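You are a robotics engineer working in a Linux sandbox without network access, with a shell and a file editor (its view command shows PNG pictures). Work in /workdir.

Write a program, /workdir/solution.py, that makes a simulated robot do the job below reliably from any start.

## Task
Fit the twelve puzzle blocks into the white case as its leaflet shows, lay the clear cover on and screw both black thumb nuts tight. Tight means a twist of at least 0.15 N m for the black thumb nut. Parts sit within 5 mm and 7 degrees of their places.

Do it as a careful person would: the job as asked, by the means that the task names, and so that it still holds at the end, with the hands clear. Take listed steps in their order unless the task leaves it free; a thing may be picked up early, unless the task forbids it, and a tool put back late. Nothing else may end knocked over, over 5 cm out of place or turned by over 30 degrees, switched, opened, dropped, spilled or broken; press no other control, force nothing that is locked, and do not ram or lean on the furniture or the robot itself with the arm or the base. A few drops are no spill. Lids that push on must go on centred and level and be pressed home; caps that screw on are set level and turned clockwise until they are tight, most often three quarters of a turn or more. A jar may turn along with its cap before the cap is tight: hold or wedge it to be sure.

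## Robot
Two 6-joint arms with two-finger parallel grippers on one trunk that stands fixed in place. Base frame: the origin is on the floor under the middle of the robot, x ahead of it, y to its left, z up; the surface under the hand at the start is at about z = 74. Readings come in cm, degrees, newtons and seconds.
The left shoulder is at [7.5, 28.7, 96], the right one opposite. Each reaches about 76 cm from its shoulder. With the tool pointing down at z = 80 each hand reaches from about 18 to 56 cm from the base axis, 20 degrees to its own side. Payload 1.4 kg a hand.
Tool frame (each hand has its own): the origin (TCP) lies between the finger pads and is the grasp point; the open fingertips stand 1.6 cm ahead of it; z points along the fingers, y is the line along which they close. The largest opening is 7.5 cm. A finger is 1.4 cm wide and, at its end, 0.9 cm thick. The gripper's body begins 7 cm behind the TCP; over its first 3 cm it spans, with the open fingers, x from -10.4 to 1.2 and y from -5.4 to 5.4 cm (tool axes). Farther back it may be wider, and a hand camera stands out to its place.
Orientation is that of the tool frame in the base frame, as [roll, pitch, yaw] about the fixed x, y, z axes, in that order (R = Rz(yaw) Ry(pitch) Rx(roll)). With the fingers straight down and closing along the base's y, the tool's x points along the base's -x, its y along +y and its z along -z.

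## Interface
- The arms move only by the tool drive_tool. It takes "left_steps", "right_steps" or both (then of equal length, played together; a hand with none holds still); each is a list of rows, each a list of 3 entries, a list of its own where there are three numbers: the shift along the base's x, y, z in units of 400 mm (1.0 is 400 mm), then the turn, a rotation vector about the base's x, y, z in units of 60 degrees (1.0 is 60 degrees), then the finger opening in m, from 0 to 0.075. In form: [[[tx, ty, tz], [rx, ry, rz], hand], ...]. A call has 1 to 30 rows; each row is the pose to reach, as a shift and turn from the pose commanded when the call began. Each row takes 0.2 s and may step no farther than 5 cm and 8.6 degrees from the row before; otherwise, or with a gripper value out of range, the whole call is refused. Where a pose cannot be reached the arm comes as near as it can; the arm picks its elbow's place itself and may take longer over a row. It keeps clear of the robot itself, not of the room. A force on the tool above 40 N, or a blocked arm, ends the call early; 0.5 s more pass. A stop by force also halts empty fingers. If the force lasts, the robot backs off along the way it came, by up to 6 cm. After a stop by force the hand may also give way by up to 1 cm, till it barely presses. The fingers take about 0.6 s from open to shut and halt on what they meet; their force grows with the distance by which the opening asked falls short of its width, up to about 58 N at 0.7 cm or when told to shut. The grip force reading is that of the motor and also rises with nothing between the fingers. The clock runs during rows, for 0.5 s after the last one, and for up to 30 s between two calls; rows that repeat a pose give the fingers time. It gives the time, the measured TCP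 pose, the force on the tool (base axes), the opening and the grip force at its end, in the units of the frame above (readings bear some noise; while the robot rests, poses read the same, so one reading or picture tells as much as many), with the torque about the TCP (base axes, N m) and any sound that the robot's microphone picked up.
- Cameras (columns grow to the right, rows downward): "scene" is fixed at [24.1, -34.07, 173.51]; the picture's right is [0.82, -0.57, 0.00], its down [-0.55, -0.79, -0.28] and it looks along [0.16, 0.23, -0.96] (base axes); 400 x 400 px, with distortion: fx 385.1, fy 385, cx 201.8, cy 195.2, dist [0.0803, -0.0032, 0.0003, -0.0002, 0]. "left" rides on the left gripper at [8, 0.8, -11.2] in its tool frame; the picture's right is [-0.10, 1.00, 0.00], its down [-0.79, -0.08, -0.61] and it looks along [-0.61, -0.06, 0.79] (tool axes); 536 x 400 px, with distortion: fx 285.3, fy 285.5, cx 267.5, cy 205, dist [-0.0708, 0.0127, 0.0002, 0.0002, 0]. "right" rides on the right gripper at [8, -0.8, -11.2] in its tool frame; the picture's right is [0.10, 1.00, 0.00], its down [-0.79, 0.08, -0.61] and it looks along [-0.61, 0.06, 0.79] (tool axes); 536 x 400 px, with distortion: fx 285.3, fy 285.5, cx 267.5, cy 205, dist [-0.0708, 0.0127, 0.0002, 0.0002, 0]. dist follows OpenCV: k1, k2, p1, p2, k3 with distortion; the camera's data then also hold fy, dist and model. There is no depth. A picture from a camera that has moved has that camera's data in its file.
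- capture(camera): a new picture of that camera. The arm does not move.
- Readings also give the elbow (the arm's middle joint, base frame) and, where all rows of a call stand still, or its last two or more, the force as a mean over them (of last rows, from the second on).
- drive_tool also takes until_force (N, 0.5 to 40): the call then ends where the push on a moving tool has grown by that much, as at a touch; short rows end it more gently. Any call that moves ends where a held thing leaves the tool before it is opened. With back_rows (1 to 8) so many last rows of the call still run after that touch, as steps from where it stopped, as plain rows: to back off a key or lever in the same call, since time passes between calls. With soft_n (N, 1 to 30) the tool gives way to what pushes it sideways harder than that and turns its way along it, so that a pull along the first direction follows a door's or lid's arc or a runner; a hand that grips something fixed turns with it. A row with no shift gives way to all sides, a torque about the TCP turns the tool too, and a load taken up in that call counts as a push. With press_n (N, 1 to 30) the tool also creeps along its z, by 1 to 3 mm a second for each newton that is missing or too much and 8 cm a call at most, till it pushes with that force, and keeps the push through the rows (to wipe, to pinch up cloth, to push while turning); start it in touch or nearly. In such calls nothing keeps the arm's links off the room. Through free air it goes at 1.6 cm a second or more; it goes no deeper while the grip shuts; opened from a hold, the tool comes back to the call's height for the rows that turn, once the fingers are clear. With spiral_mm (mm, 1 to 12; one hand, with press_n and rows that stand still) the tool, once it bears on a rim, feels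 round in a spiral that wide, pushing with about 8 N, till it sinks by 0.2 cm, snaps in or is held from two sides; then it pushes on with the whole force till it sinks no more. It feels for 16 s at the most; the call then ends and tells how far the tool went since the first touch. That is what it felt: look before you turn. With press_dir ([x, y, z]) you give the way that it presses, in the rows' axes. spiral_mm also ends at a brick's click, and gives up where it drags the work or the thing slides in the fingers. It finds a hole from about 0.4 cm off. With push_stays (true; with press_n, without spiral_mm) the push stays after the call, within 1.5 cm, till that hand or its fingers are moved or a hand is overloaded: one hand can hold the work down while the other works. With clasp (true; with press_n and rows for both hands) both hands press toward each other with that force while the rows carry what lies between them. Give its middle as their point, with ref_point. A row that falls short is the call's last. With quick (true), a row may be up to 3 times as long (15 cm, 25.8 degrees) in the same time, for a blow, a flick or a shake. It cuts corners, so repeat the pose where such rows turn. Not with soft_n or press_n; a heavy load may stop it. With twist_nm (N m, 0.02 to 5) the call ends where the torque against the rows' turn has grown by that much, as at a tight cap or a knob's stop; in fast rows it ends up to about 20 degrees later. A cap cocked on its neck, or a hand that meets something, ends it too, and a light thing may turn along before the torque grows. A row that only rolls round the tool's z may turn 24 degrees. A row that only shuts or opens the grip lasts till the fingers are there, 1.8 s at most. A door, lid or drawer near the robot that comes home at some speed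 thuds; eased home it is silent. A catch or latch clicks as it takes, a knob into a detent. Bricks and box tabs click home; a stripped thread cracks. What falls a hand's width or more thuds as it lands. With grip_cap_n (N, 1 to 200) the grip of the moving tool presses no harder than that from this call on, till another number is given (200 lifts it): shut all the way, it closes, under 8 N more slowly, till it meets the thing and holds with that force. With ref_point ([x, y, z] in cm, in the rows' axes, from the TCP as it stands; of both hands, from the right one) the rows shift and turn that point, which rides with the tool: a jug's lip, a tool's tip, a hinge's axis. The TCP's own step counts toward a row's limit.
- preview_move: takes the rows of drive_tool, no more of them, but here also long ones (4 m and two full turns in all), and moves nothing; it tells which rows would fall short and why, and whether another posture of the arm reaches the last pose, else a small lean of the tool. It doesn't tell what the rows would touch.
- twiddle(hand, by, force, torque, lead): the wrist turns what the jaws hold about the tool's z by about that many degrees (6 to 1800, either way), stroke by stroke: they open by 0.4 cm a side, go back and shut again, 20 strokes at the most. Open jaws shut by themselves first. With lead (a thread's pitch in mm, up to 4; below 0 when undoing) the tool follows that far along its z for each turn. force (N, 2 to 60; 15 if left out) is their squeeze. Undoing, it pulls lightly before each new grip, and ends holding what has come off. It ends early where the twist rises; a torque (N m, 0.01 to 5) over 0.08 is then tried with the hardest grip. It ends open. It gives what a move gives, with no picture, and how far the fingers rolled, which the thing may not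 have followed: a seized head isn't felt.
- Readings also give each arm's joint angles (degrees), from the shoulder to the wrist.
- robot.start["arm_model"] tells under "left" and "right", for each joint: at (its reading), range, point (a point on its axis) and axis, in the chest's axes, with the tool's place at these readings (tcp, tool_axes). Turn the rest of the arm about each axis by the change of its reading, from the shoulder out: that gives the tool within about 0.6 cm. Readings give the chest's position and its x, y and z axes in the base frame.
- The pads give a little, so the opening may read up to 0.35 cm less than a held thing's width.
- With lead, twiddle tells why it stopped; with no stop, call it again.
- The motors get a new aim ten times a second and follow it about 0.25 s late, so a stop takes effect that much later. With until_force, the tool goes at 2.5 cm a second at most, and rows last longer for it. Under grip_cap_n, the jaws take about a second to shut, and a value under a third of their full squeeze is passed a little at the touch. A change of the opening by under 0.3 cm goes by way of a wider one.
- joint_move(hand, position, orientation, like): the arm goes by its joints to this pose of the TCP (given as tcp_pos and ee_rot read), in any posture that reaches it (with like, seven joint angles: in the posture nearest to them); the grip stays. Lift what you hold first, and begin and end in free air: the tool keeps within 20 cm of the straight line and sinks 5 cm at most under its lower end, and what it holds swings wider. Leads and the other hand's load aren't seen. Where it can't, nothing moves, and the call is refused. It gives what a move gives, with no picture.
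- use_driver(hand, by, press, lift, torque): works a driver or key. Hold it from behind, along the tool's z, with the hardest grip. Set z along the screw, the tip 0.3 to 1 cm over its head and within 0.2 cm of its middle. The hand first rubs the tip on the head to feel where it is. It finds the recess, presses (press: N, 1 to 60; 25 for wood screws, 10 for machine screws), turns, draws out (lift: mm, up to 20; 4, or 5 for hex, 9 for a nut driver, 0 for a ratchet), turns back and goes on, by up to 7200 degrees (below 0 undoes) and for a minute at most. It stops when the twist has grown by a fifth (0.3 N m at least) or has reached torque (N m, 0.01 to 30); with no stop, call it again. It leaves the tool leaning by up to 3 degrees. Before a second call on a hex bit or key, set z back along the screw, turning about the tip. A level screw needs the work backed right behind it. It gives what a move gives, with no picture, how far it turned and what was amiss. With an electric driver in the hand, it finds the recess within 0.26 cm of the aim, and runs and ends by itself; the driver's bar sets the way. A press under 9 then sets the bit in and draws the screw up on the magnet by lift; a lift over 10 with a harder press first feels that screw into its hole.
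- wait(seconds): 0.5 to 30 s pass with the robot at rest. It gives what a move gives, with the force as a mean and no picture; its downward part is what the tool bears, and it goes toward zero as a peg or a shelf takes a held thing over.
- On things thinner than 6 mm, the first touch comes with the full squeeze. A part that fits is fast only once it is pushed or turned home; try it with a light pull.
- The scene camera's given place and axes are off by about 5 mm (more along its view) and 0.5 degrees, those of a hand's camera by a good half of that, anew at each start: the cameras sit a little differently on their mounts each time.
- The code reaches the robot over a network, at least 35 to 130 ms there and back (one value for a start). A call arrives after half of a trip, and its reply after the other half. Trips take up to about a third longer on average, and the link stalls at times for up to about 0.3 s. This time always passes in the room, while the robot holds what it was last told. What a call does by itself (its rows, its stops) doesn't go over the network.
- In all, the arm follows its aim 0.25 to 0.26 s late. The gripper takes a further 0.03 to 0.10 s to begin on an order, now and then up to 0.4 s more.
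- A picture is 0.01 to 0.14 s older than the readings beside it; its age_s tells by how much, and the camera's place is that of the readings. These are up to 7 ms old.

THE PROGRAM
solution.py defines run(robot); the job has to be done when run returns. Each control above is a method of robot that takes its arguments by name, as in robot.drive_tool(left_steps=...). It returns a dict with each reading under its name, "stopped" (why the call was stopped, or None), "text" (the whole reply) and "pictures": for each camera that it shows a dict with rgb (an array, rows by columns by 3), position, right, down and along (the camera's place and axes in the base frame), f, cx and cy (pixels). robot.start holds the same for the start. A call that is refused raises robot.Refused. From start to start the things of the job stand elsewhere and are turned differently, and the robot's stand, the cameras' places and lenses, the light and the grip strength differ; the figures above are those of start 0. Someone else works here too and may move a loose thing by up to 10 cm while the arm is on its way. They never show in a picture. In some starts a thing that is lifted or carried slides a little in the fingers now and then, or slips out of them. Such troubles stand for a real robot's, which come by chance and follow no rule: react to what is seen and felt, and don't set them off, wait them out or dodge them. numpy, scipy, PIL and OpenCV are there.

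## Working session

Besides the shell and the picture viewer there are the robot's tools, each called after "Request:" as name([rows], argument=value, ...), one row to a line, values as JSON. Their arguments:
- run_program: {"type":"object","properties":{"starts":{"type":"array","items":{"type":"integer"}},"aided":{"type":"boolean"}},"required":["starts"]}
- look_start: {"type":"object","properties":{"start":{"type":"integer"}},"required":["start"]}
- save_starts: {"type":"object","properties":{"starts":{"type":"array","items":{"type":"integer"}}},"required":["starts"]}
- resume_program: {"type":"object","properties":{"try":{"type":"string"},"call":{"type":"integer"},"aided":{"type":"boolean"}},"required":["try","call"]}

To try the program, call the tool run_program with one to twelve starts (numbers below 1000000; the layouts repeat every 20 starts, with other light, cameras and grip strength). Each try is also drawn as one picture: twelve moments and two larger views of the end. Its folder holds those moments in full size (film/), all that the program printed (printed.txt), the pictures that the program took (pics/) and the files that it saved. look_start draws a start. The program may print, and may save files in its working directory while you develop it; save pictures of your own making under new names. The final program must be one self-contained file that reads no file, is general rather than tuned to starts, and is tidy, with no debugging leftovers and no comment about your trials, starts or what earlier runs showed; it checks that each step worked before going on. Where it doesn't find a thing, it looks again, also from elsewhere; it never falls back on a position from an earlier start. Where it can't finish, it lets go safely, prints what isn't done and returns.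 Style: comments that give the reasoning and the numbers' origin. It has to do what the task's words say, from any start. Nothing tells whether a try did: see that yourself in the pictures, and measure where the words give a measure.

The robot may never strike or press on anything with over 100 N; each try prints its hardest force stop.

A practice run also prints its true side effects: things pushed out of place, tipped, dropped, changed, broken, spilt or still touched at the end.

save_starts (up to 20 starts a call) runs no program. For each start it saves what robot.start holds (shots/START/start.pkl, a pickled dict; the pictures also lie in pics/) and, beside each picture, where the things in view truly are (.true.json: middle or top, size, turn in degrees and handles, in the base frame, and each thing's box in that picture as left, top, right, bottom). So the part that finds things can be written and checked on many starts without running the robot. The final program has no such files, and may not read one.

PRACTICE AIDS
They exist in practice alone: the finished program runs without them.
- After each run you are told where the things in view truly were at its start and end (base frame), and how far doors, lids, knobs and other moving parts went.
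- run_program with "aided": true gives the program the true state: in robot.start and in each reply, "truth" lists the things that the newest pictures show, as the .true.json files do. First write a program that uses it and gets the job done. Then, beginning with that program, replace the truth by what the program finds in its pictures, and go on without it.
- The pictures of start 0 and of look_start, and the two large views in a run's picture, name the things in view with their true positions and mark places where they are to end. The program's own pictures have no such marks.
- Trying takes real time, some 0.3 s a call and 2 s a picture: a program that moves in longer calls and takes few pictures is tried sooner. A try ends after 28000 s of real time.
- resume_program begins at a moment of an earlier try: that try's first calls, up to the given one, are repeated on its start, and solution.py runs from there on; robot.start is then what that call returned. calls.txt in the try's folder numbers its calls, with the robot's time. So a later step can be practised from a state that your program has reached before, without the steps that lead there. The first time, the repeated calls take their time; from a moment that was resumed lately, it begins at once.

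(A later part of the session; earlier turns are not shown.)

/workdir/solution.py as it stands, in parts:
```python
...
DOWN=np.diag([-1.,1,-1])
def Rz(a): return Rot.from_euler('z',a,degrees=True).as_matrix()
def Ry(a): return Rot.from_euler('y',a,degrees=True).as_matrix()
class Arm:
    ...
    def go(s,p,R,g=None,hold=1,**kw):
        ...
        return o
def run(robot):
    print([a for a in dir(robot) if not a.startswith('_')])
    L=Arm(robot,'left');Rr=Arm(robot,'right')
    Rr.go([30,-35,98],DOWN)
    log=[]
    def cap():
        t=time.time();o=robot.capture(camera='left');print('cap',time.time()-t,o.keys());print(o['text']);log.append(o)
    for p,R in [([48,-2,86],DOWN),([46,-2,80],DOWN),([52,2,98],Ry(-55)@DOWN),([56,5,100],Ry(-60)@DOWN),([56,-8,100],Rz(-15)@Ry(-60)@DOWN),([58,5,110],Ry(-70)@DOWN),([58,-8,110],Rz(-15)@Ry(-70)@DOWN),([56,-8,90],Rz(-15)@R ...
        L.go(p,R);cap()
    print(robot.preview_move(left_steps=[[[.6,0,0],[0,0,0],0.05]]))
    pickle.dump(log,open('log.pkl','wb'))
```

```bash
cd /workdir; ls -R runs/003_start0 | head -60; cut -c1-300 runs/003_start0/printed.txt | head -70; grep -E "^(cmd|cap|left_tcp|left_ee)" runs/003_start0/printed.txt; cat runs/003_start0/calls.txt | cut -c1-200
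```

```text
runs/003_start0:
calls.txt
film
film.png
log.pkl
pics
printed.txt
solution.py

runs/003_start0/film:
00_0s.png
01_0s.png
02_5s.png
03_5s.png
04_5s.png
05_11s.png
06_11s.png
07_17s.png
08_17s.png
09_17s.png
10_17s.png
11_17s.png

runs/003_start0/pics:
000_left.json
000_left.png
000_right.json
000_right.png
000_scene.json
000_scene.png
003_left.json
003_left.png
006_left.json
006_left.png
008_left.json
008_left.png
010_left.json
010_left.png
013_left.json
013_left.png
015_left.json
015_left.png
017_left.json
017_left.png
020_left.json
020_left.png
['Refused', 'start']
cmd [30, -35, 98] [180.   0. 180.] real 2.1435763835906982 []
time: 1.6
left_tcp_pos: [25.77, 8.87, 101.71]
left_ee_rot: [-179.6, -0.1, 179.8]
left_ft_force: [-0.5, -0.2, 0.2]
left_moment: [0.0, -0.04, 0.01]
left_grip_width: 7.5
left_grip_force: 0.0
left_joint angles: [41.0, 11.1, 0.0, 83.9, 84.8, 89.7, 40.8]
left_elbow: [11.4, 25.4, 121.97]
right_tcp_pos: [29.97, -35.03, 97.92]
right_ee_rot: [-179.9, -0.1, 179.9]
right_ft_force: [-0.3, 0.1, -1.5]
right_moment: [-0.03, 0.0, -0.02]
right_grip_width: 7.52
right_grip_force: 0.1
right_joint angles: [-10.0, 3.6, 0.0, 101.2, 75.4, 90.1, -9.9]
right_elbow: [9.65, -30.63, 122.34]
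right joints allow a turn about the tool's z of: [130.0, -110.0]
chest position: [0.0, 0.01, 96.0]
chest axes: [[1.0, 0.0, 0.0], [0.0, 1.0, 0.0], [0.0, 0.0, 1.0]]
cmd [48, -2, 86] [180.   0. 180.] real 2.224961519241333 []
time: 3.9
left_tcp_pos: [42.02, 0.71, 90.16]
left_ee_rot: [-179.5, 0.2, 179.8]
left_ft_force: [-1.9, 2.0, -0.6]
left_moment: [0.02, 0.01, 0.01]
left_grip_width: 7.5
left_grip_force: 0.1
left_joint angles: [35.8, 61.1, 0.0, 30.2, 88.2, 89.7, 35.6]
left_elbow: [26.31, 15.32, 108.78]
left hand out of reach, approached as far as the arm can: row 8 (row 8: joint 4 at its end (1 is at the shoulder); short by 1.9 cm and 0.0 degrees)
right_tcp_pos: [29.98, -35.01, 97.97]
right_ee_rot: [-180.0, -0.1, 179.9]
right_ft_force: [-0.7, 0.1, 1.0]
right_moment: [0.02, -0.04, -0.02]
right_grip_width: 7.52
right_grip_force: 0.0
right_joint angles: [-10.0, 3.5, 0.0, 101.0, 75.5, 90.1, -9.9]
right_elbow: [9.65, -30.63, 122.34]
left joints allow a turn about the tool's z of: [0.0, -80.0]
chest position: [0.0, 0.01, 96.0]
chest axes: [[1.0, 0.0, 0.0], [0.0, 1.0, 0.0], [0.0, 0.0, 1.0]]
cap 2.1338860988616943 dict_keys(['stopped', 'text', 'taken', 'truth', 'pictures'])
taken
cmd [46, -2, 80] [180.   0. 180.] real 1.4116215705871582 []
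time: 5.3
left_tcp_pos: [40.06, 1.09, 83.83]
left_ee_rot: [-179.8, -0.2, -179.9]
left_ft_force: [3.4, -1.4, -0.1]
left_moment: [0.01, 0.04, -0.05]
left_grip_width: 7.5
left_grip_force: 0.1
left_joint angles: [36.8, 53.6, 0.0, 58.9, 67.6, 89.7, 36.9]
left_elbow: [24.63, 15.91, 111.51]
right_tcp_pos: [29.99, -35.01, 97.97]
right_ee_rot: [-179.9, -0.1, 179.9]
right_ft_force: [-1.0, 0.2, 0.1]
right_moment: [-0.01, -0.01, -0.03]
right_grip_width: 7.52
right_grip_force: 0.1
right_joint angles: [-10.0, 3.5, 0.0, 101.0, 75.5, 90.1, -9.9]
right_elbow: [9.65, -30.63, 122.34]
left joints allow a turn about the tool's z of: [160.0, -80.0]
chest position: [0.0, 0.01, 96.0]
chest axes: [[1.0, 0.0, 0.0], [0.0, 1.0, 0.0], [0.0, 0.0, 1.0]]
cap 3.338235378265381 dict_keys(['stopped', 'text', 'taken', 'truth', 'pictures'])
taken
cmd [52, 2, 98] [180.  55. 180.] real 3.260366916656494 []
cmd [30, -35, 98] [180.   0. 180.] real 2.1435763835906982 []
left_tcp_pos: [25.77, 8.87, 101.71]
left_ee_rot: [-179.6, -0.1, 179.8]
cmd [48, -2, 86] [180.   0. 180.] real 2.224961519241333 []
left_tcp_pos: [42.02, 0.71, 90.16]
left_ee_rot: [-179.5, 0.2, 179.8]
cap 2.1338860988616943 dict_keys(['stopped', 'text', 'taken', 'truth', 'pictures'])
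cmd [46, -2, 80] [180.   0. 180.] real 1.4116215705871582 []
left_tcp_pos: [40.06, 1.09, 83.83]
left_ee_rot: [-179.8, -0.2, -179.9]
cap 3.338235378265381 dict_keys(['stopped', 'text', 'taken', 'truth', 'pictures'])
cmd [52, 2, 98] [180.  55. 180.] real 3.260366916656494 []
left_tcp_pos: [46.2, 4.98, 101.85]
left_ee_rot: [-179.7, 54.6, -179.8]
cap 1.878664255142212 dict_keys(['stopped', 'text', 'taken', 'truth', 'pictures'])
cmd [56, 5, 100] [180.  60. 180.] real 1.2497882843017578 []
left_tcp_pos: [49.86, 7.75, 103.82]
left_ee_rot: [179.7, 59.8, 179.5]
cap 1.9039912223815918 dict_keys(['stopped', 'text', 'taken', 'truth', 'pictures'])
cmd [56, -8, 100] [180.  60. 165.] real 1.8697490692138672 []
left_tcp_pos: [50.05, -4.91, 104.25]
left_ee_rot: [-178.9, 60.3, 166.0]
cap 2.6626646518707275 dict_keys(['stopped', 'text', 'taken', 'truth', 'pictures'])
cmd [58, 5, 110] [180.  70. 180.] real 3.0234720706939697 []
left_tcp_pos: [52.05, 7.76, 113.95]
left_ee_rot: [-178.3, 70.1, -178.9]
cap 1.6462035179138184 dict_keys(['stopped', 'text', 'taken', 'truth', 'pictures'])
cmd [58, -8, 110] [180.  70. 165.] real 2.4927196502685547 []
left_tcp_pos: [52.17, -4.67, 114.34]
left_ee_rot: [-179.1, 70.4, 166.0]
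cap 1.6498184204101562 dict_keys(['stopped', 'text', 'taken', 'truth', 'pictures'])
cmd [56, -8, 90] [180.  50. 165.] real 1.9942388534545898 []
left_tcp_pos: [50.02, -5.2, 94.74]
left_ee_rot: [179.9, 50.7, 164.5]
cap 3.0210115909576416 dict_keys(['stopped', 'text', 'taken', 'truth', 'pictures'])
1 1.6 s drive_tool
2 3.9 s drive_tool
3 3.9 s capture
4 5.3 s drive_tool
5 5.3 s capture
6 8.1 s drive_tool
7 8.1 s capture
8 9.3 s drive_tool
9 9.3 s capture
10 11.0 s drive_tool
11 11.1 s capture
12 13.0 s drive_tool
13 13.1 s capture
14 14.8 s drive_tool
15 14.8 s capture
16 17.0 s drive_tool
17 17.0 s capture
18 17.1 s preview_move
```

```bash
cd /workdir; python3 -c "
from PIL import Image
import glob
f=sorted(glob.glob('runs/003_start0/pics/0*_left.png'))[1:]
W=Image.new('RGB',(1608,1200))
for i,n in enumerate(f):
    W.paste(Image.open(n).rotate(180),((i%3)*536,(i//3)*400))
W.save('v/a.png')
"
```

```text
(no output)
```

View /workdir/v/a.png

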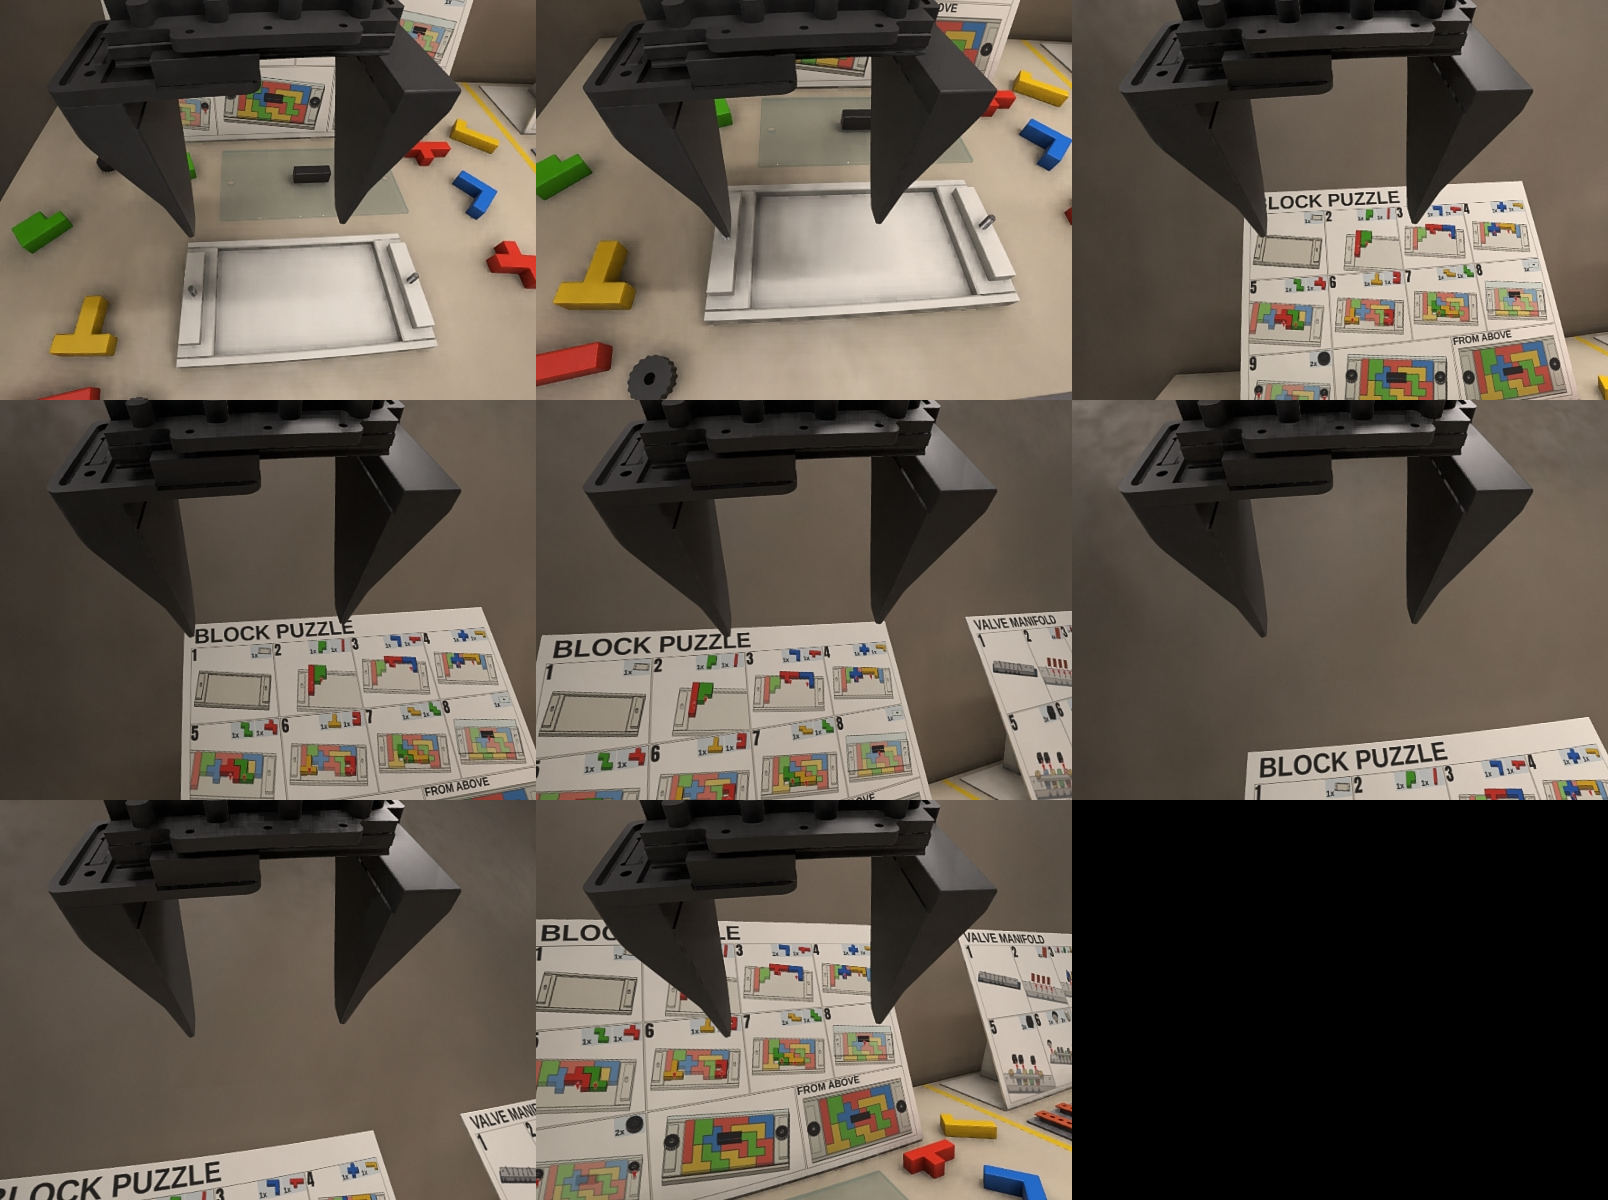

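```bash
cd /workdir; python3 -c "
import pickle,numpy as np
np.set_printoptions(precision=3,suppress=True)
for s in [0,1,5,13]:
  d=pickle.load(open(f'shots/{s}/start.pkl','rb'))
  for side in ['left','right']:
    m=d['arm_model'][side];P=np.array(m['point']);A=np.array(m['axis']);q=m['at'];T=np.array(m['tool_axes']).T;tcp=np.array(m['tcp'])
    W=P[5]+A[5]*((P[6]-P[5])@A[5])
    u=P[3]-P[1];f=P[4]-P[3];w=W-P[4]
    az=np.degrees(np.arctan2(P[1][1]-P[0][1],P[1][0]-P[0][0]))
    e=np.array([np.cos(np.radians(az)),np.sin(np.radians(az)),0])
    ang=lambda v:np.degrees(np.arctan2(v@e,v[2]))
    print(side,q,'az',round(az,1),'r0',np.linalg.norm((P[1]-P[0])[:2]).round(2),'L',np.linalg.norm(u).round(2),np.linalg.norm(f).round(2),np.linalg.norm(w).round(2),'tcp-W',T.T@(tcp-W),'ang',round(ang(u)-q[1],2),round(ang(f)-q[1]-q[3],2),round(ang(w)%360-q[1]-q[3]-q[4],2), 'w.A5',round(w@A[5],2), 'lat',np.cross(e,[0,0,1])@(W-P[0]))
"

```

```text
left [41.0, 11.13, 0.0, 83.89, 84.81, 89.69, 40.82] az -40.9 r0 2.0 L 26.4 25.23 7.39 tcp-W [ 4.403  0.002 16.635] ang 0.0 -13.75 0.04 w.A5 -0.0 lat 0.03270578226295895
right [11.35, 6.8, 0.0, 102.47, 70.53, 89.66, 11.24] az 11.5 r0 2.0 L 26.4 25.22 7.4 tcp-W [ 4.4    0.008 16.628] ang 0.01 -13.76 0.02 w.A5 0.0 lat 0.09986465972092837
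left [31.44, 16.29, 0.0, 90.95, 72.6, 89.74, 31.17] az -31.6 r0 2.01 L 26.4 25.22 7.4 tcp-W [ 4.392 -0.002 16.628] ang -0.02 -13.76 -0.01 w.A5 0.0 lat -0.06523431265144979
right [15.19, 12.04, 0.0, 96.22, 71.46, 89.76, 15.19] az 15.4 r0 2.0 L 26.4 25.22 7.4 tcp-W [ 4.398  0.005 16.636] ang 0.01 -13.76 -0.03 w.A5 -0.0 lat 0.09489985183024188
left [46.87, 22.37, 0.0, 82.38, 74.91, 90.22, 46.64] az -46.8 r0 2.0 L 26.4 25.23 7.39 tcp-W [ 4.406 -0.002 16.637] ang 0.0 -13.75 0.01 w.A5 -0.0 lat 0.028526100572687913
right [24.56, 5.19, 0.0, 89.71, 85.05, 89.76, 24.54] az 24.5 r0 2.0 L 26.4 25.22 7.4 tcp-W [ 4.396 -0.003 16.632] ang 0.0 -13.77 0.01 w.A5 0.0 lat -0.02458017990126833
left [-40.29, 3.24, 0.0, 93.12, 83.16, 90.68, -40.17] az 40.1 r0 2.0 L 26.4 25.22 7.4 tcp-W [ 4.406  0.002 16.634] ang 0.01 -13.76 -0.03 w.A5 0.0 lat -0.07501312286007344
right [-26.24, 6.06, 0.0, 103.87, 70.13, 90.66, -26.15] az -26.2 r0 1.99 L 26.4 25.23 7.4 tcp-W [ 4.401  0.002 16.631] ang -0.0 -13.76 -0.02 w.A5 -0.0 lat 0.03507402818815305
```

```bash
cd /workdir; python3 - <<'E'
import re
s=open('solution.py').read()
i=s.index('def run(')
s=s[:i]+'''def run(robot):
    L=Arm(robot,'left');Rr=Arm(robot,'right')
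    log=[]
    def cap(c):
        o=robot.capture(camera=c);log.append(o)
    L.go([30,30,98],DOWN)
    for p,R in [([50,-10,95],Rz(10)@Ry(-40)@DOWN),([60,-18,88],Rz(0)@Ry(-45)@DOWN),([60,-5,88],Rz(10)@Ry(-45)@DOWN),([60,8,88],Rz(15)@Ry(-50)@DOWN),([62,6,96],Rz(15)@Ry(-55)@DOWN),([62,-8,96],Rz(10)@Ry(-55)@DOWN),([62,-18,96],Rz(0)@Ry(-55)@DOWN),([65,-14,104],Rz(0)@Ry(-55)@DOWN),([65,2,104],Rz(10)@Ry(-55)@DOWN),([40,-10,95],Rz(10)@Ry(-20)@DOWN),([40,-14,84],Rz(0)@Ry(0)@DOWN),([36,-13,81],Rz(0)@Ry(-30)@DOWN),([41,-10,81],Rz(90)@Ry(-20)@DOWN),([41,-10,86],Rz(20)@Ry(-10)@DOWN),([57,-13,82],Rz(20)@Ry(-25)@DOWN)]:
        Rr.go(p,R);cap('right')
    pickle.dump(log,open('log.pkl','wb'))
'''
open('solution.py','w').write(s)
E
```

```text
(no output)
```

Request:
run_program(starts=[0])

```text
start 0: the program ran to its end; ended at 33 s after 31 calls; force stops 0; side effects: none; picture: runs/004_start0/film.png
truly, at the start (base frame, cm): puzzle case middle [42.4, -3.0, 75.9], turned -90.0 degrees; straight puzzle block middle [34.3, 18.0, 74.9], turned -169.0 degrees; squat puzzle block middle [50.6, 23.9, 74.9], turned 44.0 degrees; branched puzzle block middle [60.0, -23.0, 74.9], turned -90.0 degrees; corner puzzle block middle [52.9, -25.6, 74.9], turned -140.0 degrees; elbow puzzle block middle [63.6, -32.2, 74.9], turned 55.0 degrees; cross puzzle block middle [67.7, 21.1, 74.9], turned -7.0 degrees; forked puzzle block middle [43.6, -26.0, 74.9], turned -97.0 degrees; zigzag puzzle block middle [57.5, 10.5, 74.9], turned 19.0 degrees; arch puzzle block middle [45.6, -36.4, 74.9], turned 175.0 degrees; hammer puzzle block middle [40.4, 16.0, 74.9], turned -91.0 degrees; stair puzzle block middle [36.2, 27.3, 74.9], turned 60.0 degrees; stepped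 puzzle block middle [36.7, -34.7, 74.9], turned 168.0 degrees; window cover middle [56.5, -6.0, 75.1], turned -90.0 degrees; black thumb nut middle [33.6, 10.8, 74.7], turned 175.0 degrees; black thumb nut middle [59.9, 19.2, 74.7], turned -135.0 degrees
truly, at the end (base frame, cm): puzzle case middle [42.4, -3.0, 75.9], turned -90.0 degrees; straight puzzle block middle [34.3, 18.0, 74.9], turned -169.0 degrees; squat puzzle block middle [50.6, 23.9, 74.9], turned 44.0 degrees; branched puzzle block middle [60.0, -23.0, 74.9], turned -90.0 degrees; corner puzzle block middle [52.9, -25.6, 74.9], turned -140.0 degrees; elbow puzzle block middle [63.6, -32.2, 74.9], turned 55.0 degrees; cross puzzle block middle [67.7, 21.1, 74.9], turned -7.0 degrees; forked puzzle block middle [43.6, -26.0, 74.9], turned -97.0 degrees; zigzag puzzle block middle [57.5, 10.5, 74.9], turned 19.0 degrees; arch puzzle block middle [45.6, -36.4, 74.9], turned 175.0 degrees; hammer puzzle block middle [40.4, 16.0, 74.9], turned -91.0 degrees; stair puzzle block middle [36.2, 27.3, 74.9], turned 60.0 degrees; stepped puzzle block middle [36.7, -34.7, 74.9], turned 168.0 degrees; window cover middle [56.5, -6.0, 75.1], turned -90.0 degrees; black thumb nut middle [33.6, 10.8, 74.7], turned 175.0 degrees; black thumb nut middle [59.9, 19.2, 74.7], turned -135.0 degrees
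he tool's z of: [100.0, -150.0]
chest position: [0.0, 0.01, 96.0]
chest axes: [[1.0, 0.0, 0.0], [0.0, 1.0, 0.0], [0.0, 0.0, 1.0]]
cmd [41, -10, 81] [180.  20. -90.] real 3.504955530166626 []
time: 28.0
left_tcp_pos: [29.85, 30.03, 98.21]
left_ee_rot: [179.7, 0.1, 179.9]
left_ft_force: [0.0, -0.2, 0.3]
left_moment: [-0.02, 0.02, 0.0]
left_grip_width: 7.5
left_grip_force: 0.1
left_joint angles: [0.1, 2.2, 0.0, 101.9, 75.8, 90.3, 0.0]
left_elbow: [8.88, 29.96, 122.37]
right_tcp_pos: [40.87, -18.2, 80.99]
right_ee_rot: [-176.8, 20.2, -93.7]
right_ft_force: [-2.1, 0.7, 1.1]
right_moment: [-0.03, 0.02, -0.01]
right_grip_width: 7.52
right_grip_force: 0.1
right_joint angles: [16.9, 25.5, 0.0, 113.3, 30.8, 72.4, -67.3]
right_elbow: [18.69, -26.14, 119.73]
right joints allow a turn about the tool's z of: [190.0, -50.0]
chest position: [0.0, 0.01, 96.0]
chest axes: [[1.0, 0.0, 0.0], [0.0, 1.0, 0.0], [0.0, 0.0, 1.0]]
cmd [41, -10, 86] [-180.   10. -160.] real 3.4277284145355225 []
time: 31.2
left_tcp_pos: [29.85, 30.04, 98.21]
left_ee_rot: [179.8, 0.1, 179.9]
left_ft_force: [-0.4, 0.1, 0.1]
left_moment: [0.02, -0.01, 0.0]
left_grip_width: 7.5
left_grip_force: 0.1
left_joint angles: [0.1, 2.2, 0.0, 101.9, 75.8, 90.2, 0.0]
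left_elbow: [8.88, 29.96, 122.37]
right_tcp_pos: [40.87, -18.02, 85.8]
right_ee_rot: [-176.5, 10.7, -162.6]
right_ft_force: [-0.8, 0.8, 0.3]
right_moment: [-0.03, -0.03, 0.01]
right_grip_width: 7.52
right_grip_force: 0.1
right_joint angles: [20.4, 25.7, 0.0, 100.4, 43.4, 94.1, 3.0]
right_elbow: [18.71, -25.47, 120.1]
right joints allow a turn about the tool's z of: [120.0, -120.0]
chest position: [0.0, 0.01, 96.0]
chest axes: [[1.0, 0.0, 0.0], [0.0, 1.0, 0.0], [0.0, 0.0, 1.0]]
cmd [57, -13, 82] [-180.   25. -160.] real 1.9572949409484863 []
time: 33.2
left_tcp_pos: [29.85, 30.04, 98.21]
left_ee_rot: [179.8, 0.1, 179.9]
left_ft_force: [-0.5, -0.7, 1.2]
left_moment: [-0.04, 0.0, 0.01]
left_grip_width: 7.5
left_grip_force: 0.1
left_joint angles: [0.1, 2.2, 0.0, 101.9, 75.8, 90.2, 0.0]
left_elbow: [8.88, 29.96, 122.37]
right_tcp_pos: [56.7, -21.17, 82.32]
right_ee_rot: [-177.1, 25.4, -163.4]
right_ft_force: [-1.1, 0.0, -0.8]
right_moment: [0.0, 0.0, 0.0]
right_grip_width: 7.52
right_grip_force: 0.1
right_joint angles: [10.4, 46.7, 0.0, 76.1, 31.7, 90.2, -5.6]
right_elbow: [26.76, -26.2, 113.84]
right joints allow a turn about the tool's z of: [120.0, -110.0]
chest position: [0.0, 0.01, 96.0]
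chest axes: [[1.0, 0.0, 0.0], [0.0, 1.0, 0.0], [0.0, 0.0, 1.0]]
```

```bash
cd /workdir; grep -E "^cmd|right_tcp|reach|fall|clear" runs/004_start0/printed.txt | cut -c1-250; cat > mont.py <<'E'
import sys,glob
from PIL import Image,ImageDraw
def mont(files,out,cols=3,rot=True,scale=1.0):
    w,h=int(536*scale),int(400*scale)
    W=Image.new('RGB',(w*cols,h*((len(files)+cols-1)//cols)))
    for i,n in enumerate(files):
        im=Image.open(n).convert('RGB')
        if rot and 'scene' not in n: im=im.rotate(180)
        im=im.resize((int(im.width*h/im.height),h),Image.LANCZOS)
        ImageDraw.Draw(im).text((4,4),n.split('/')[-1],fill=(255,255,0))
        W.paste(im,((i%cols)*w,(i//cols)*h))
    W.save(out)
if __name__=='__main__':
    mont(sys.argv[3:],'/workdir/v/a.png',int(sys.argv[1]),True,float(sys.argv[2]))
E
python3 mont.py 3 1 $(ls runs/004_start0/pics/*_right.png | tail -n +2 | head -12)
```

```text
cmd [30, 30, 98] [180.   0. 180.] real 3.2339932918548584 []
right_tcp_pos: [31.31, -23.96, 95.74]
cmd [50, -10, 95] [-180.   40. -170.] real 2.851496934890747 []
right_tcp_pos: [49.78, -10.19, 94.99]
cmd [60, -18, 88] [180.  45. 180.] real 2.540205478668213 []
right_tcp_pos: [59.75, -17.95, 88.11]
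cmd [60, -5, 88] [-180.   45. -170.] real 2.7111823558807373 []
right_tcp_pos: [60.07, -4.97, 88.37]
cmd [60, 8, 88] [-180.   50. -165.] real 2.490509033203125 []
right_tcp_pos: [59.89, 7.78, 88.22]
cmd [62, 6, 96] [-180.   55. -165.] real 1.7241370677947998 []
right_tcp_pos: [62.0, 6.01, 95.86]
cmd [62, -8, 96] [-180.   55. -170.] real 2.917936325073242 []
right_tcp_pos: [61.91, -7.97, 95.75]
cmd [62, -18, 96] [180.  55. 180.] real 1.953512191772461 []
right_tcp_pos: [62.05, -17.86, 95.81]
cmd [65, -14, 104] [180.  55. 180.] real 1.971571922302246 []
right_tcp_pos: [64.9, -14.05, 104.36]
cmd [65, 2, 104] [-180.   55. -170.] real 1.593548059463501 []
right_tcp_pos: [64.77, -6.05, 103.5]
right hand out of reach, approached as far as the arm can: row 4 (row 4: the arm is stretched; short by 2.8 cm and 2.0 degrees)
cmd [40, -10, 95] [-180.   20. -170.] real 3.480740547180176 []
right_tcp_pos: [40.02, -17.96, 94.87]
cmd [40, -14, 84] [180.   0. 180.] real 1.5056116580963135 []
right_tcp_pos: [39.7, -21.99, 83.92]
cmd [36, -13, 81] [180.  30. 180.] real 1.5001671314239502 []
right_tcp_pos: [35.95, -21.03, 80.92]
cmd [41, -10, 81] [180.  20. -90.] real 3.504955530166626 []
right_tcp_pos: [40.87, -18.2, 80.99]
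cmd [41, -10, 86] [-180.   10. -160.] real 3.4277284145355225 []
right_tcp_pos: [40.87, -18.02, 85.8]
cmd [57, -13, 82] [-180.   25. -160.] real 1.9572949409484863 []
right_tcp_pos: [56.7, -21.17, 82.32]
```

View /workdir/v/a.png

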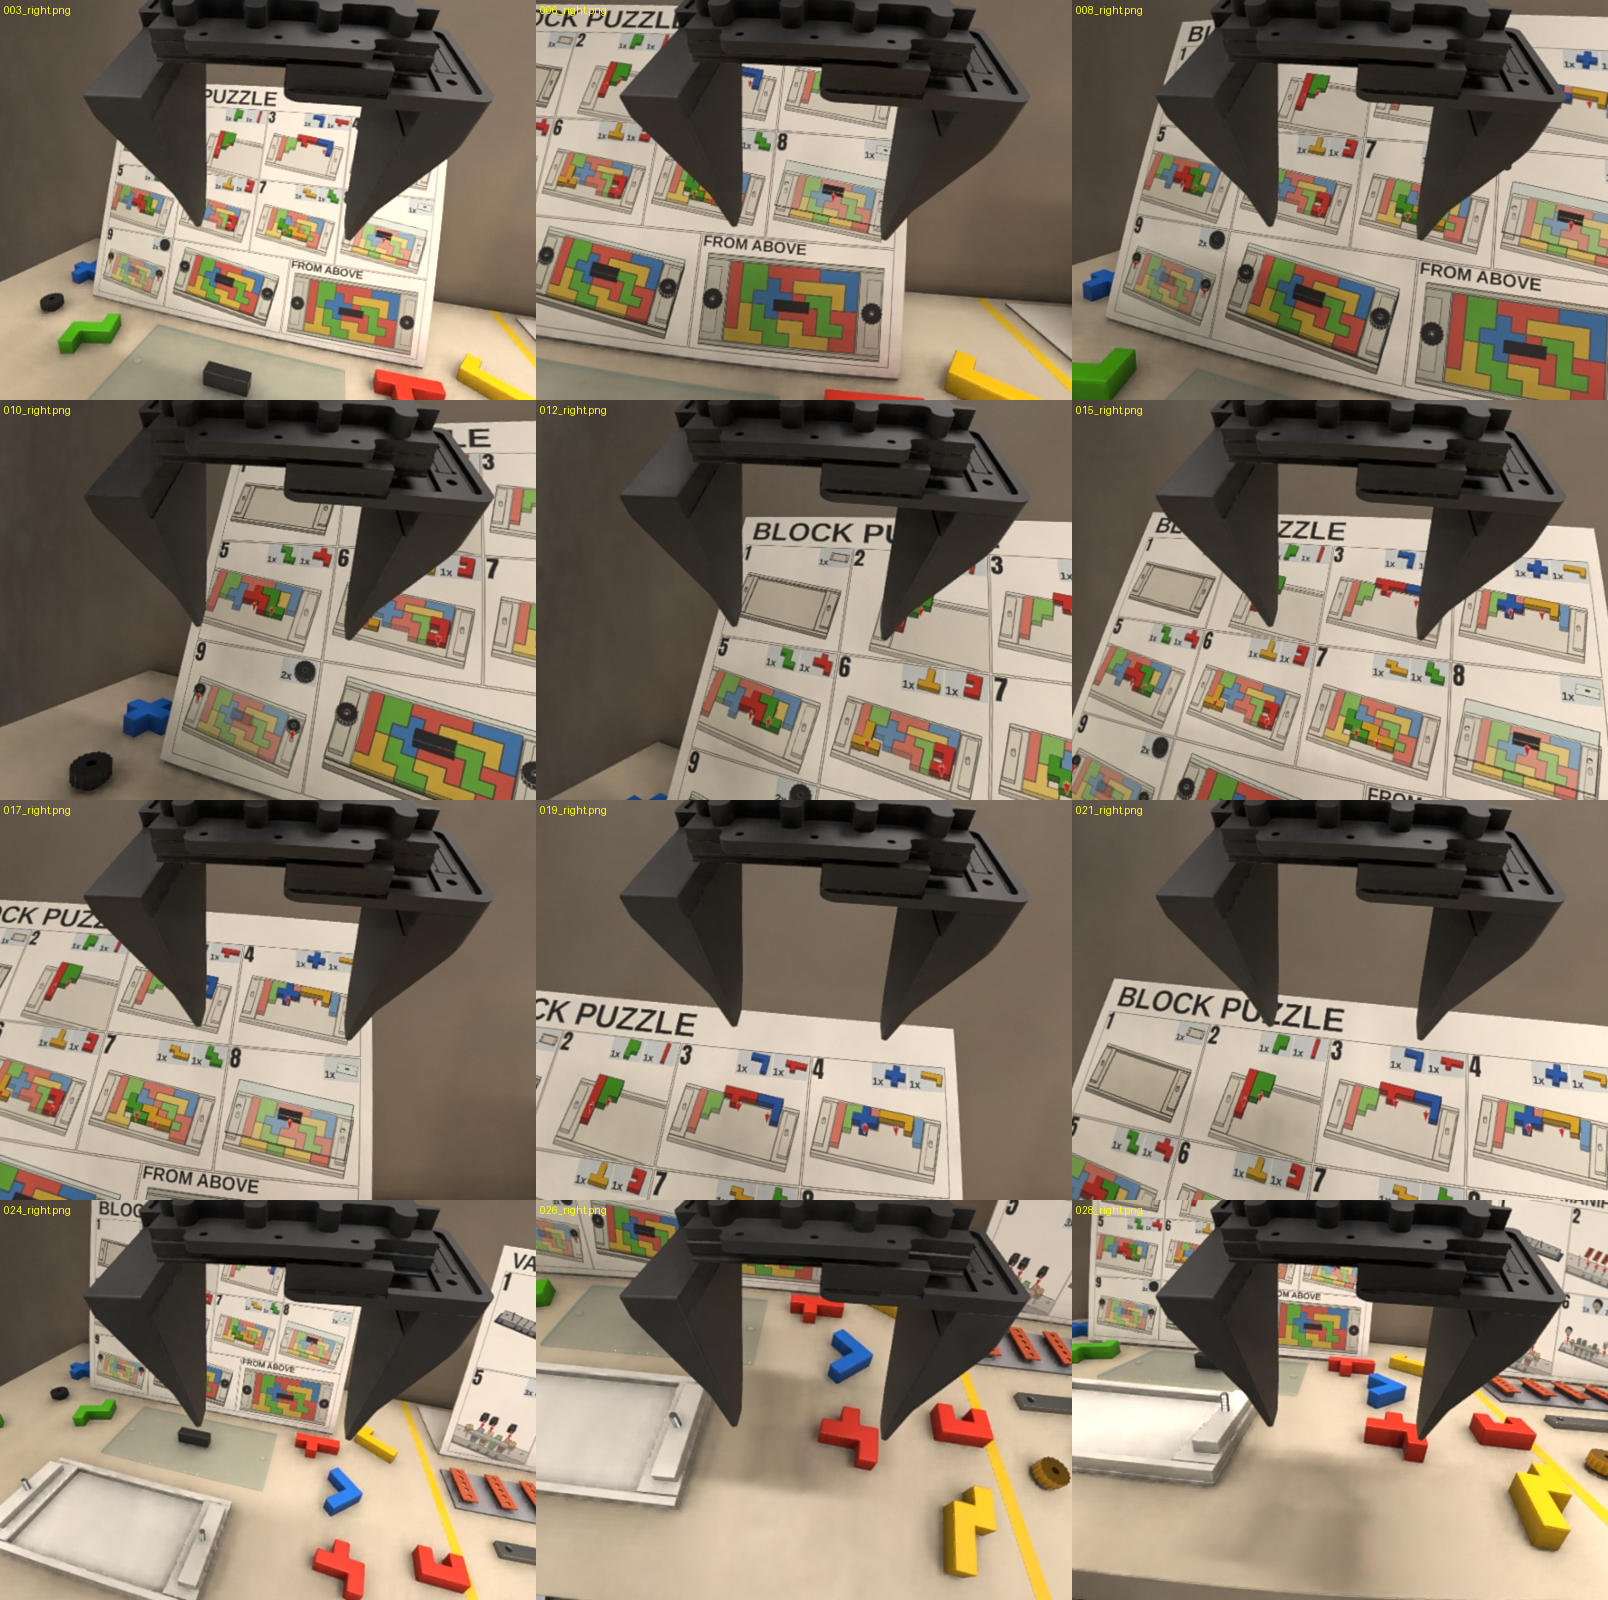

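```bash
cd /workdir; python3 -c "
from PIL import Image
W=Image.new('RGB',(1600,1500))
im=Image.open('runs/004_start0/pics/006_right.png').rotate(180).crop((150,230,370,380)).resize((1100,750),Image.BICUBIC);W.paste(im,(0,0))
im=Image.open('runs/004_start0/pics/028_right.png').rotate(180).crop((0,160,200,300)).resize((800,560),Image.BICUBIC);W.paste(im,(0,760))
im=Image.open('runs/004_start0/pics/026_right.png').rotate(180).crop((0,150,200,320)).resize((800,680),Image.BICUBIC);W.paste(im,(800,760))
W.save('v/a.png')
"; ls runs/004_start0/pics/
```

```text
000_left.json
000_left.png
000_right.json
000_right.png
000_scene.json
000_scene.png
003_right.json
003_right.png
006_right.json
006_right.png
008_right.json
008_right.png
010_right.json
010_right.png
012_right.json
012_right.png
015_right.json
015_right.png
017_right.json
017_right.png
019_right.json
019_right.png
021_right.json
021_right.png
024_right.json
024_right.png
026_right.json
026_right.png
028_right.json
028_right.png
031_right.json
031_right.png
033_right.json
033_right.png
036_right.json
036_right.png
```

View /workdir/v/a.png

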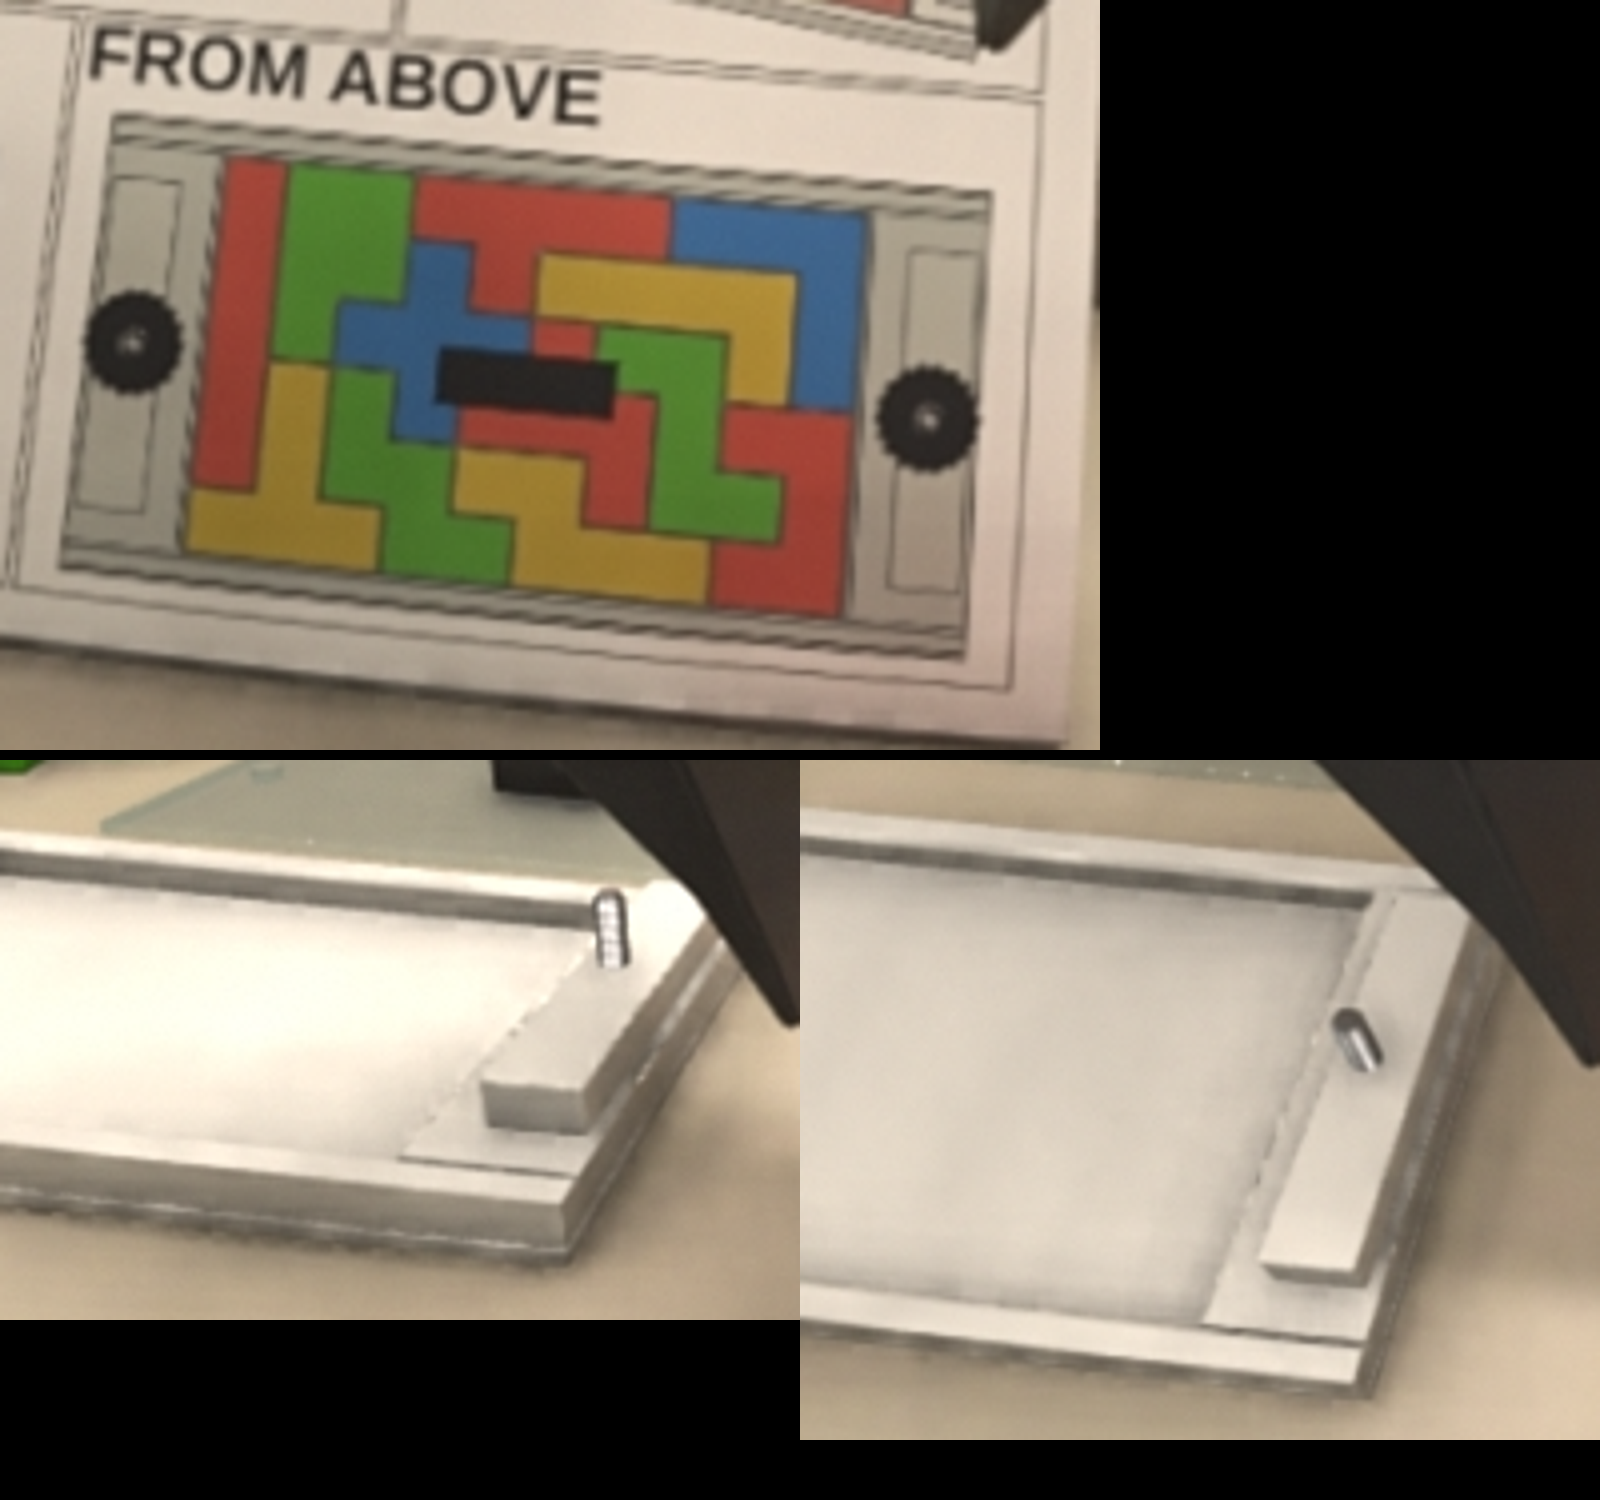

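```bash
cd /workdir; mkdir -p src; cat > src/kin.py <<'E'
import numpy as np
from scipy.spatial.transform import Rotation as Rot
DOWN=np.diag([-1.,1,-1])
def Rx(a):
    c,s=np.cos(np.radians(a)),np.sin(np.radians(a));return np.array([[1,0,0],[0,c,-s],[0,s,c]])
def Ry(a):
    c,s=np.cos(np.radians(a)),np.sin(np.radians(a));return np.array([[c,0,s],[0,1,0],[-s,0,c]])
def Rz(a):
    c,s=np.cos(np.radians(a)),np.sin(np.radians(a));return np.array([[c,-s,0],[s,c,0],[0,0,1]])
def pose(R,p):
    T=np.eye(4);T[:3,:3]=R;T[:3,3]=p;return T
def inv(T): return pose(T[:3,:3].T,-T[:3,:3].T@T[:3,3])
def rpy(e): return Rz(e[2])@Ry(e[1])@Rx(e[0])
BASE={'left':np.array([6.,30,96]),'right':np.array([6.,-30,96])}
R0,L1,L2,L3,BEND=2.0,26.4,25.224,7.4,13.76
TOOL=np.array([4.4,0,16.633])
LO=np.array([-148,-88,14,-88,-88,-118.]);HI=np.array([148,118,175,88,88,118.])
def fk(side,q):
    a1,a2,a3=np.radians([q[1],q[1]+q[2]-BEND,q[1]+q[2]+q[3]])
    w=np.array([R0+L1*np.sin(a1)+L2*np.sin(a2)+L3*np.sin(a3),0,L1*np.cos(a1)+L2*np.cos(a2)+L3*np.cos(a3)])
    A=Rz(q[0]);R=A@Ry(q[1]+q[2]+q[3])@Rx(q[4])@Rz(q[5])
    return pose(R,BASE[side]+A@w+R@TOOL)
def ik(side,T):
    R=T[:3,:3];w=T[:3,3]-R@TOOL-BASE[side]
    az=np.degrees(np.arctan2(w[1],w[0]));M=Rz(-az)@R
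    phi=np.arctan2(M[0,2],M[2,2])%(2*np.pi);yaw=np.arcsin(-M[1,2]);roll=np.arctan2(M[1,0],M[1,1])
    r=np.hypot(w[0],w[1])-R0-L3*np.sin(phi);z=w[2]-L3*np.cos(phi)
    c=(r*r+z*z-L1*L1-L2*L2)/(2*L1*L2)
    if abs(c)>1: return None
    e=np.arccos(c);s=np.arctan2(r,z)-np.arctan2(L2*np.sin(e),L1+L2*np.cos(e))
    s,e,phi=np.degrees([s,e,phi]);e+=BEND
    return np.array([az,s,e,phi-s-e,np.degrees(yaw),np.degrees(roll)])
def ok(side,T,m=3):
    q=ik(side,T)
    return q is not None and np.all(q>LO+m) and np.all(q<HI-m) and q[2]>25
def readq(o,side):
    j=o[side+'_joint angles'];m=1 if side=='right' else -1
    return np.array([m*j[0],j[1],j[3],j[4],m*(j[5]-90),m*j[6]])
def readT(o,side): return pose(rpy(o[side+'_ee_rot']),o[side+'_tcp_pos'])
E
cat > src/exp_base.py <<'E'
import pickle,time
LOG=[]
class Arm:
    def __init__(s,robot,side):
        s.r=robot;s.side=side;s.T=readT(robot.start,side);s.g=0.075;s.o=robot.start
    def rows(s,Ts):
        return [[list((T[:3,3]-s.T[:3,3])/40),list(Rot.from_matrix(T[:3,:3]@s.T[:3,:3].T).as_rotvec(degrees=True)/60),s.g] for T in Ts]
    def send(s,Ts,tag='',**kw):
        t=time.time()
        o=s.r.drive_tool(**{s.side+'_steps':s.rows(Ts)},**kw);s.T=Ts[-1];s.o=o
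        LOG.append(dict(kind='move',side=s.side,cmd=s.T,tag=tag,real=time.time()-t,o={k:v for k,v in o.items() if k!='truth'}))
        if o['stopped'] or 'out of reach' in o['text']:
            print('STOP',tag,o['text']);s.T=readT(o,s.side)
        return o
    def go(s,T,g=None,hold=0,tag='',**kw):
        if g is not None: s.g=g
        q0,q1=ik(s.side,s.T),ik(s.side,T)
        n=1
        while True:
            Ts=[s.T]+[fk(s.side,q0+(q1-q0)*k/n) for k in range(1,n+1)]
            if all(np.linalg.norm(a[:3,3]-b[:3,3])<4 and Rot.from_matrix(a[:3,:3]@b[:3,:3].T).magnitude()<0.14 for a,b in zip(Ts,Ts[1:])): break
            n+=1
        Ts=Ts[1:]+[T]*hold
        while Ts:
            o=s.send(Ts[:20],tag,**kw);Ts=Ts[20:]
        return o
    def cap(s,tag=''):
        t=time.time();o=s.r.capture(camera=s.side)
        LOG.append(dict(kind='pic',side=s.side,cmd=s.T,tag=tag,pic=o['pictures'][s.side],o={k:v for k,v in s.o.items() if k not in('truth','pictures')},truth=o.get('truth'),real=time.time()-t))
        return o['pictures'][s.side]
def save(): pickle.dump(LOG,open('log.pkl','wb'))
E
cat > src/exp1.py <<'E'
def run(robot):
    t0=time.time()
    tr={t['name']:t for t in robot.start['truth']}
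    c=np.array(tr['puzzle case']['centre']);c[2]=74
    L=Arm(robot,'left');R=Arm(robot,'right')
    L.go(pose(DOWN,[26,40,96]))
    T0=pose(Rz(20)@Ry(-8)@DOWN,c+[1,-3,7])
    R.go(pose(T0[:3,:3],T0[:3,3]+[0,0,6]));R.go(T0);R.cap('c')
    for k in range(3):
        o=robot.wait(seconds=1);R.o=o;LOG.append(dict(kind='move',side='right',cmd=R.T,tag='wait',o={k:v for k,v in o.items() if k!='truth'}))
    R.cap('c')
    for ax in range(3):
        for i,d in enumerate([.1,.2,.3,.4,.5,.6,.5,.4,.3,.2,.1,0,-.1,-.2,0]):
            T=T0.copy();T[ax,3]+=d;R.send([T],'ax%d'%ax)
            if i in(2,5,8,11,13):R.cap('ax%d'%ax)
    for i,d in enumerate([.5,1,1.5,2,3,2.5,2,1.5,1,0]):
        R.send([pose(Rz(d)@T0[:3,:3],T0[:3,3])],'yaw')
        if i in(2,4,7,9):R.cap('yaw')
    save();print('real',time.time()-t0, t0)
E
cat src/kin.py src/exp_base.py src/exp1.py > solution.py; python3 -c "
import sys;sys.path.insert(0,'src')
from kin import *
import pickle
np.set_printoptions(precision=2,suppress=True)
for s in [0,13]:
  d=pickle.load(open(f'shots/{s}/start.pkl','rb'))
  for side in ['left','right']:
    print(readq(d,side),ik(side,readT(d,side)),fk(side,readq(d,side))[:3,3],d[side+'_tcp_pos'])
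"
```

```text
[-41.   11.1  83.9  84.8   0.3 -40.8] [-41.02  11.2   83.81  84.87   0.29 -40.82] [ 25.77   8.89 101.72] [25.77, 8.88, 101.71]
[ 11.4   6.8 102.5  70.5  -0.3  11.2] [ 11.32   6.81 102.48  70.53  -0.37  11.22] [ 31.3  -23.94  95.74] [31.3, -23.95, 95.74]
[40.3  3.2 93.1 83.2 -0.7 40.2] [40.3   3.32 93.   83.24 -0.68 40.2 ] [ 23.35  48.71 101.61] [23.38, 48.72, 101.6]
[-26.2   6.1 103.9  70.1   0.7 -26.1] [-26.26   6.05 103.89  70.07   0.67 -26.17] [ 28.28 -43.35  95.51] [28.29, -43.38, 95.53]
```

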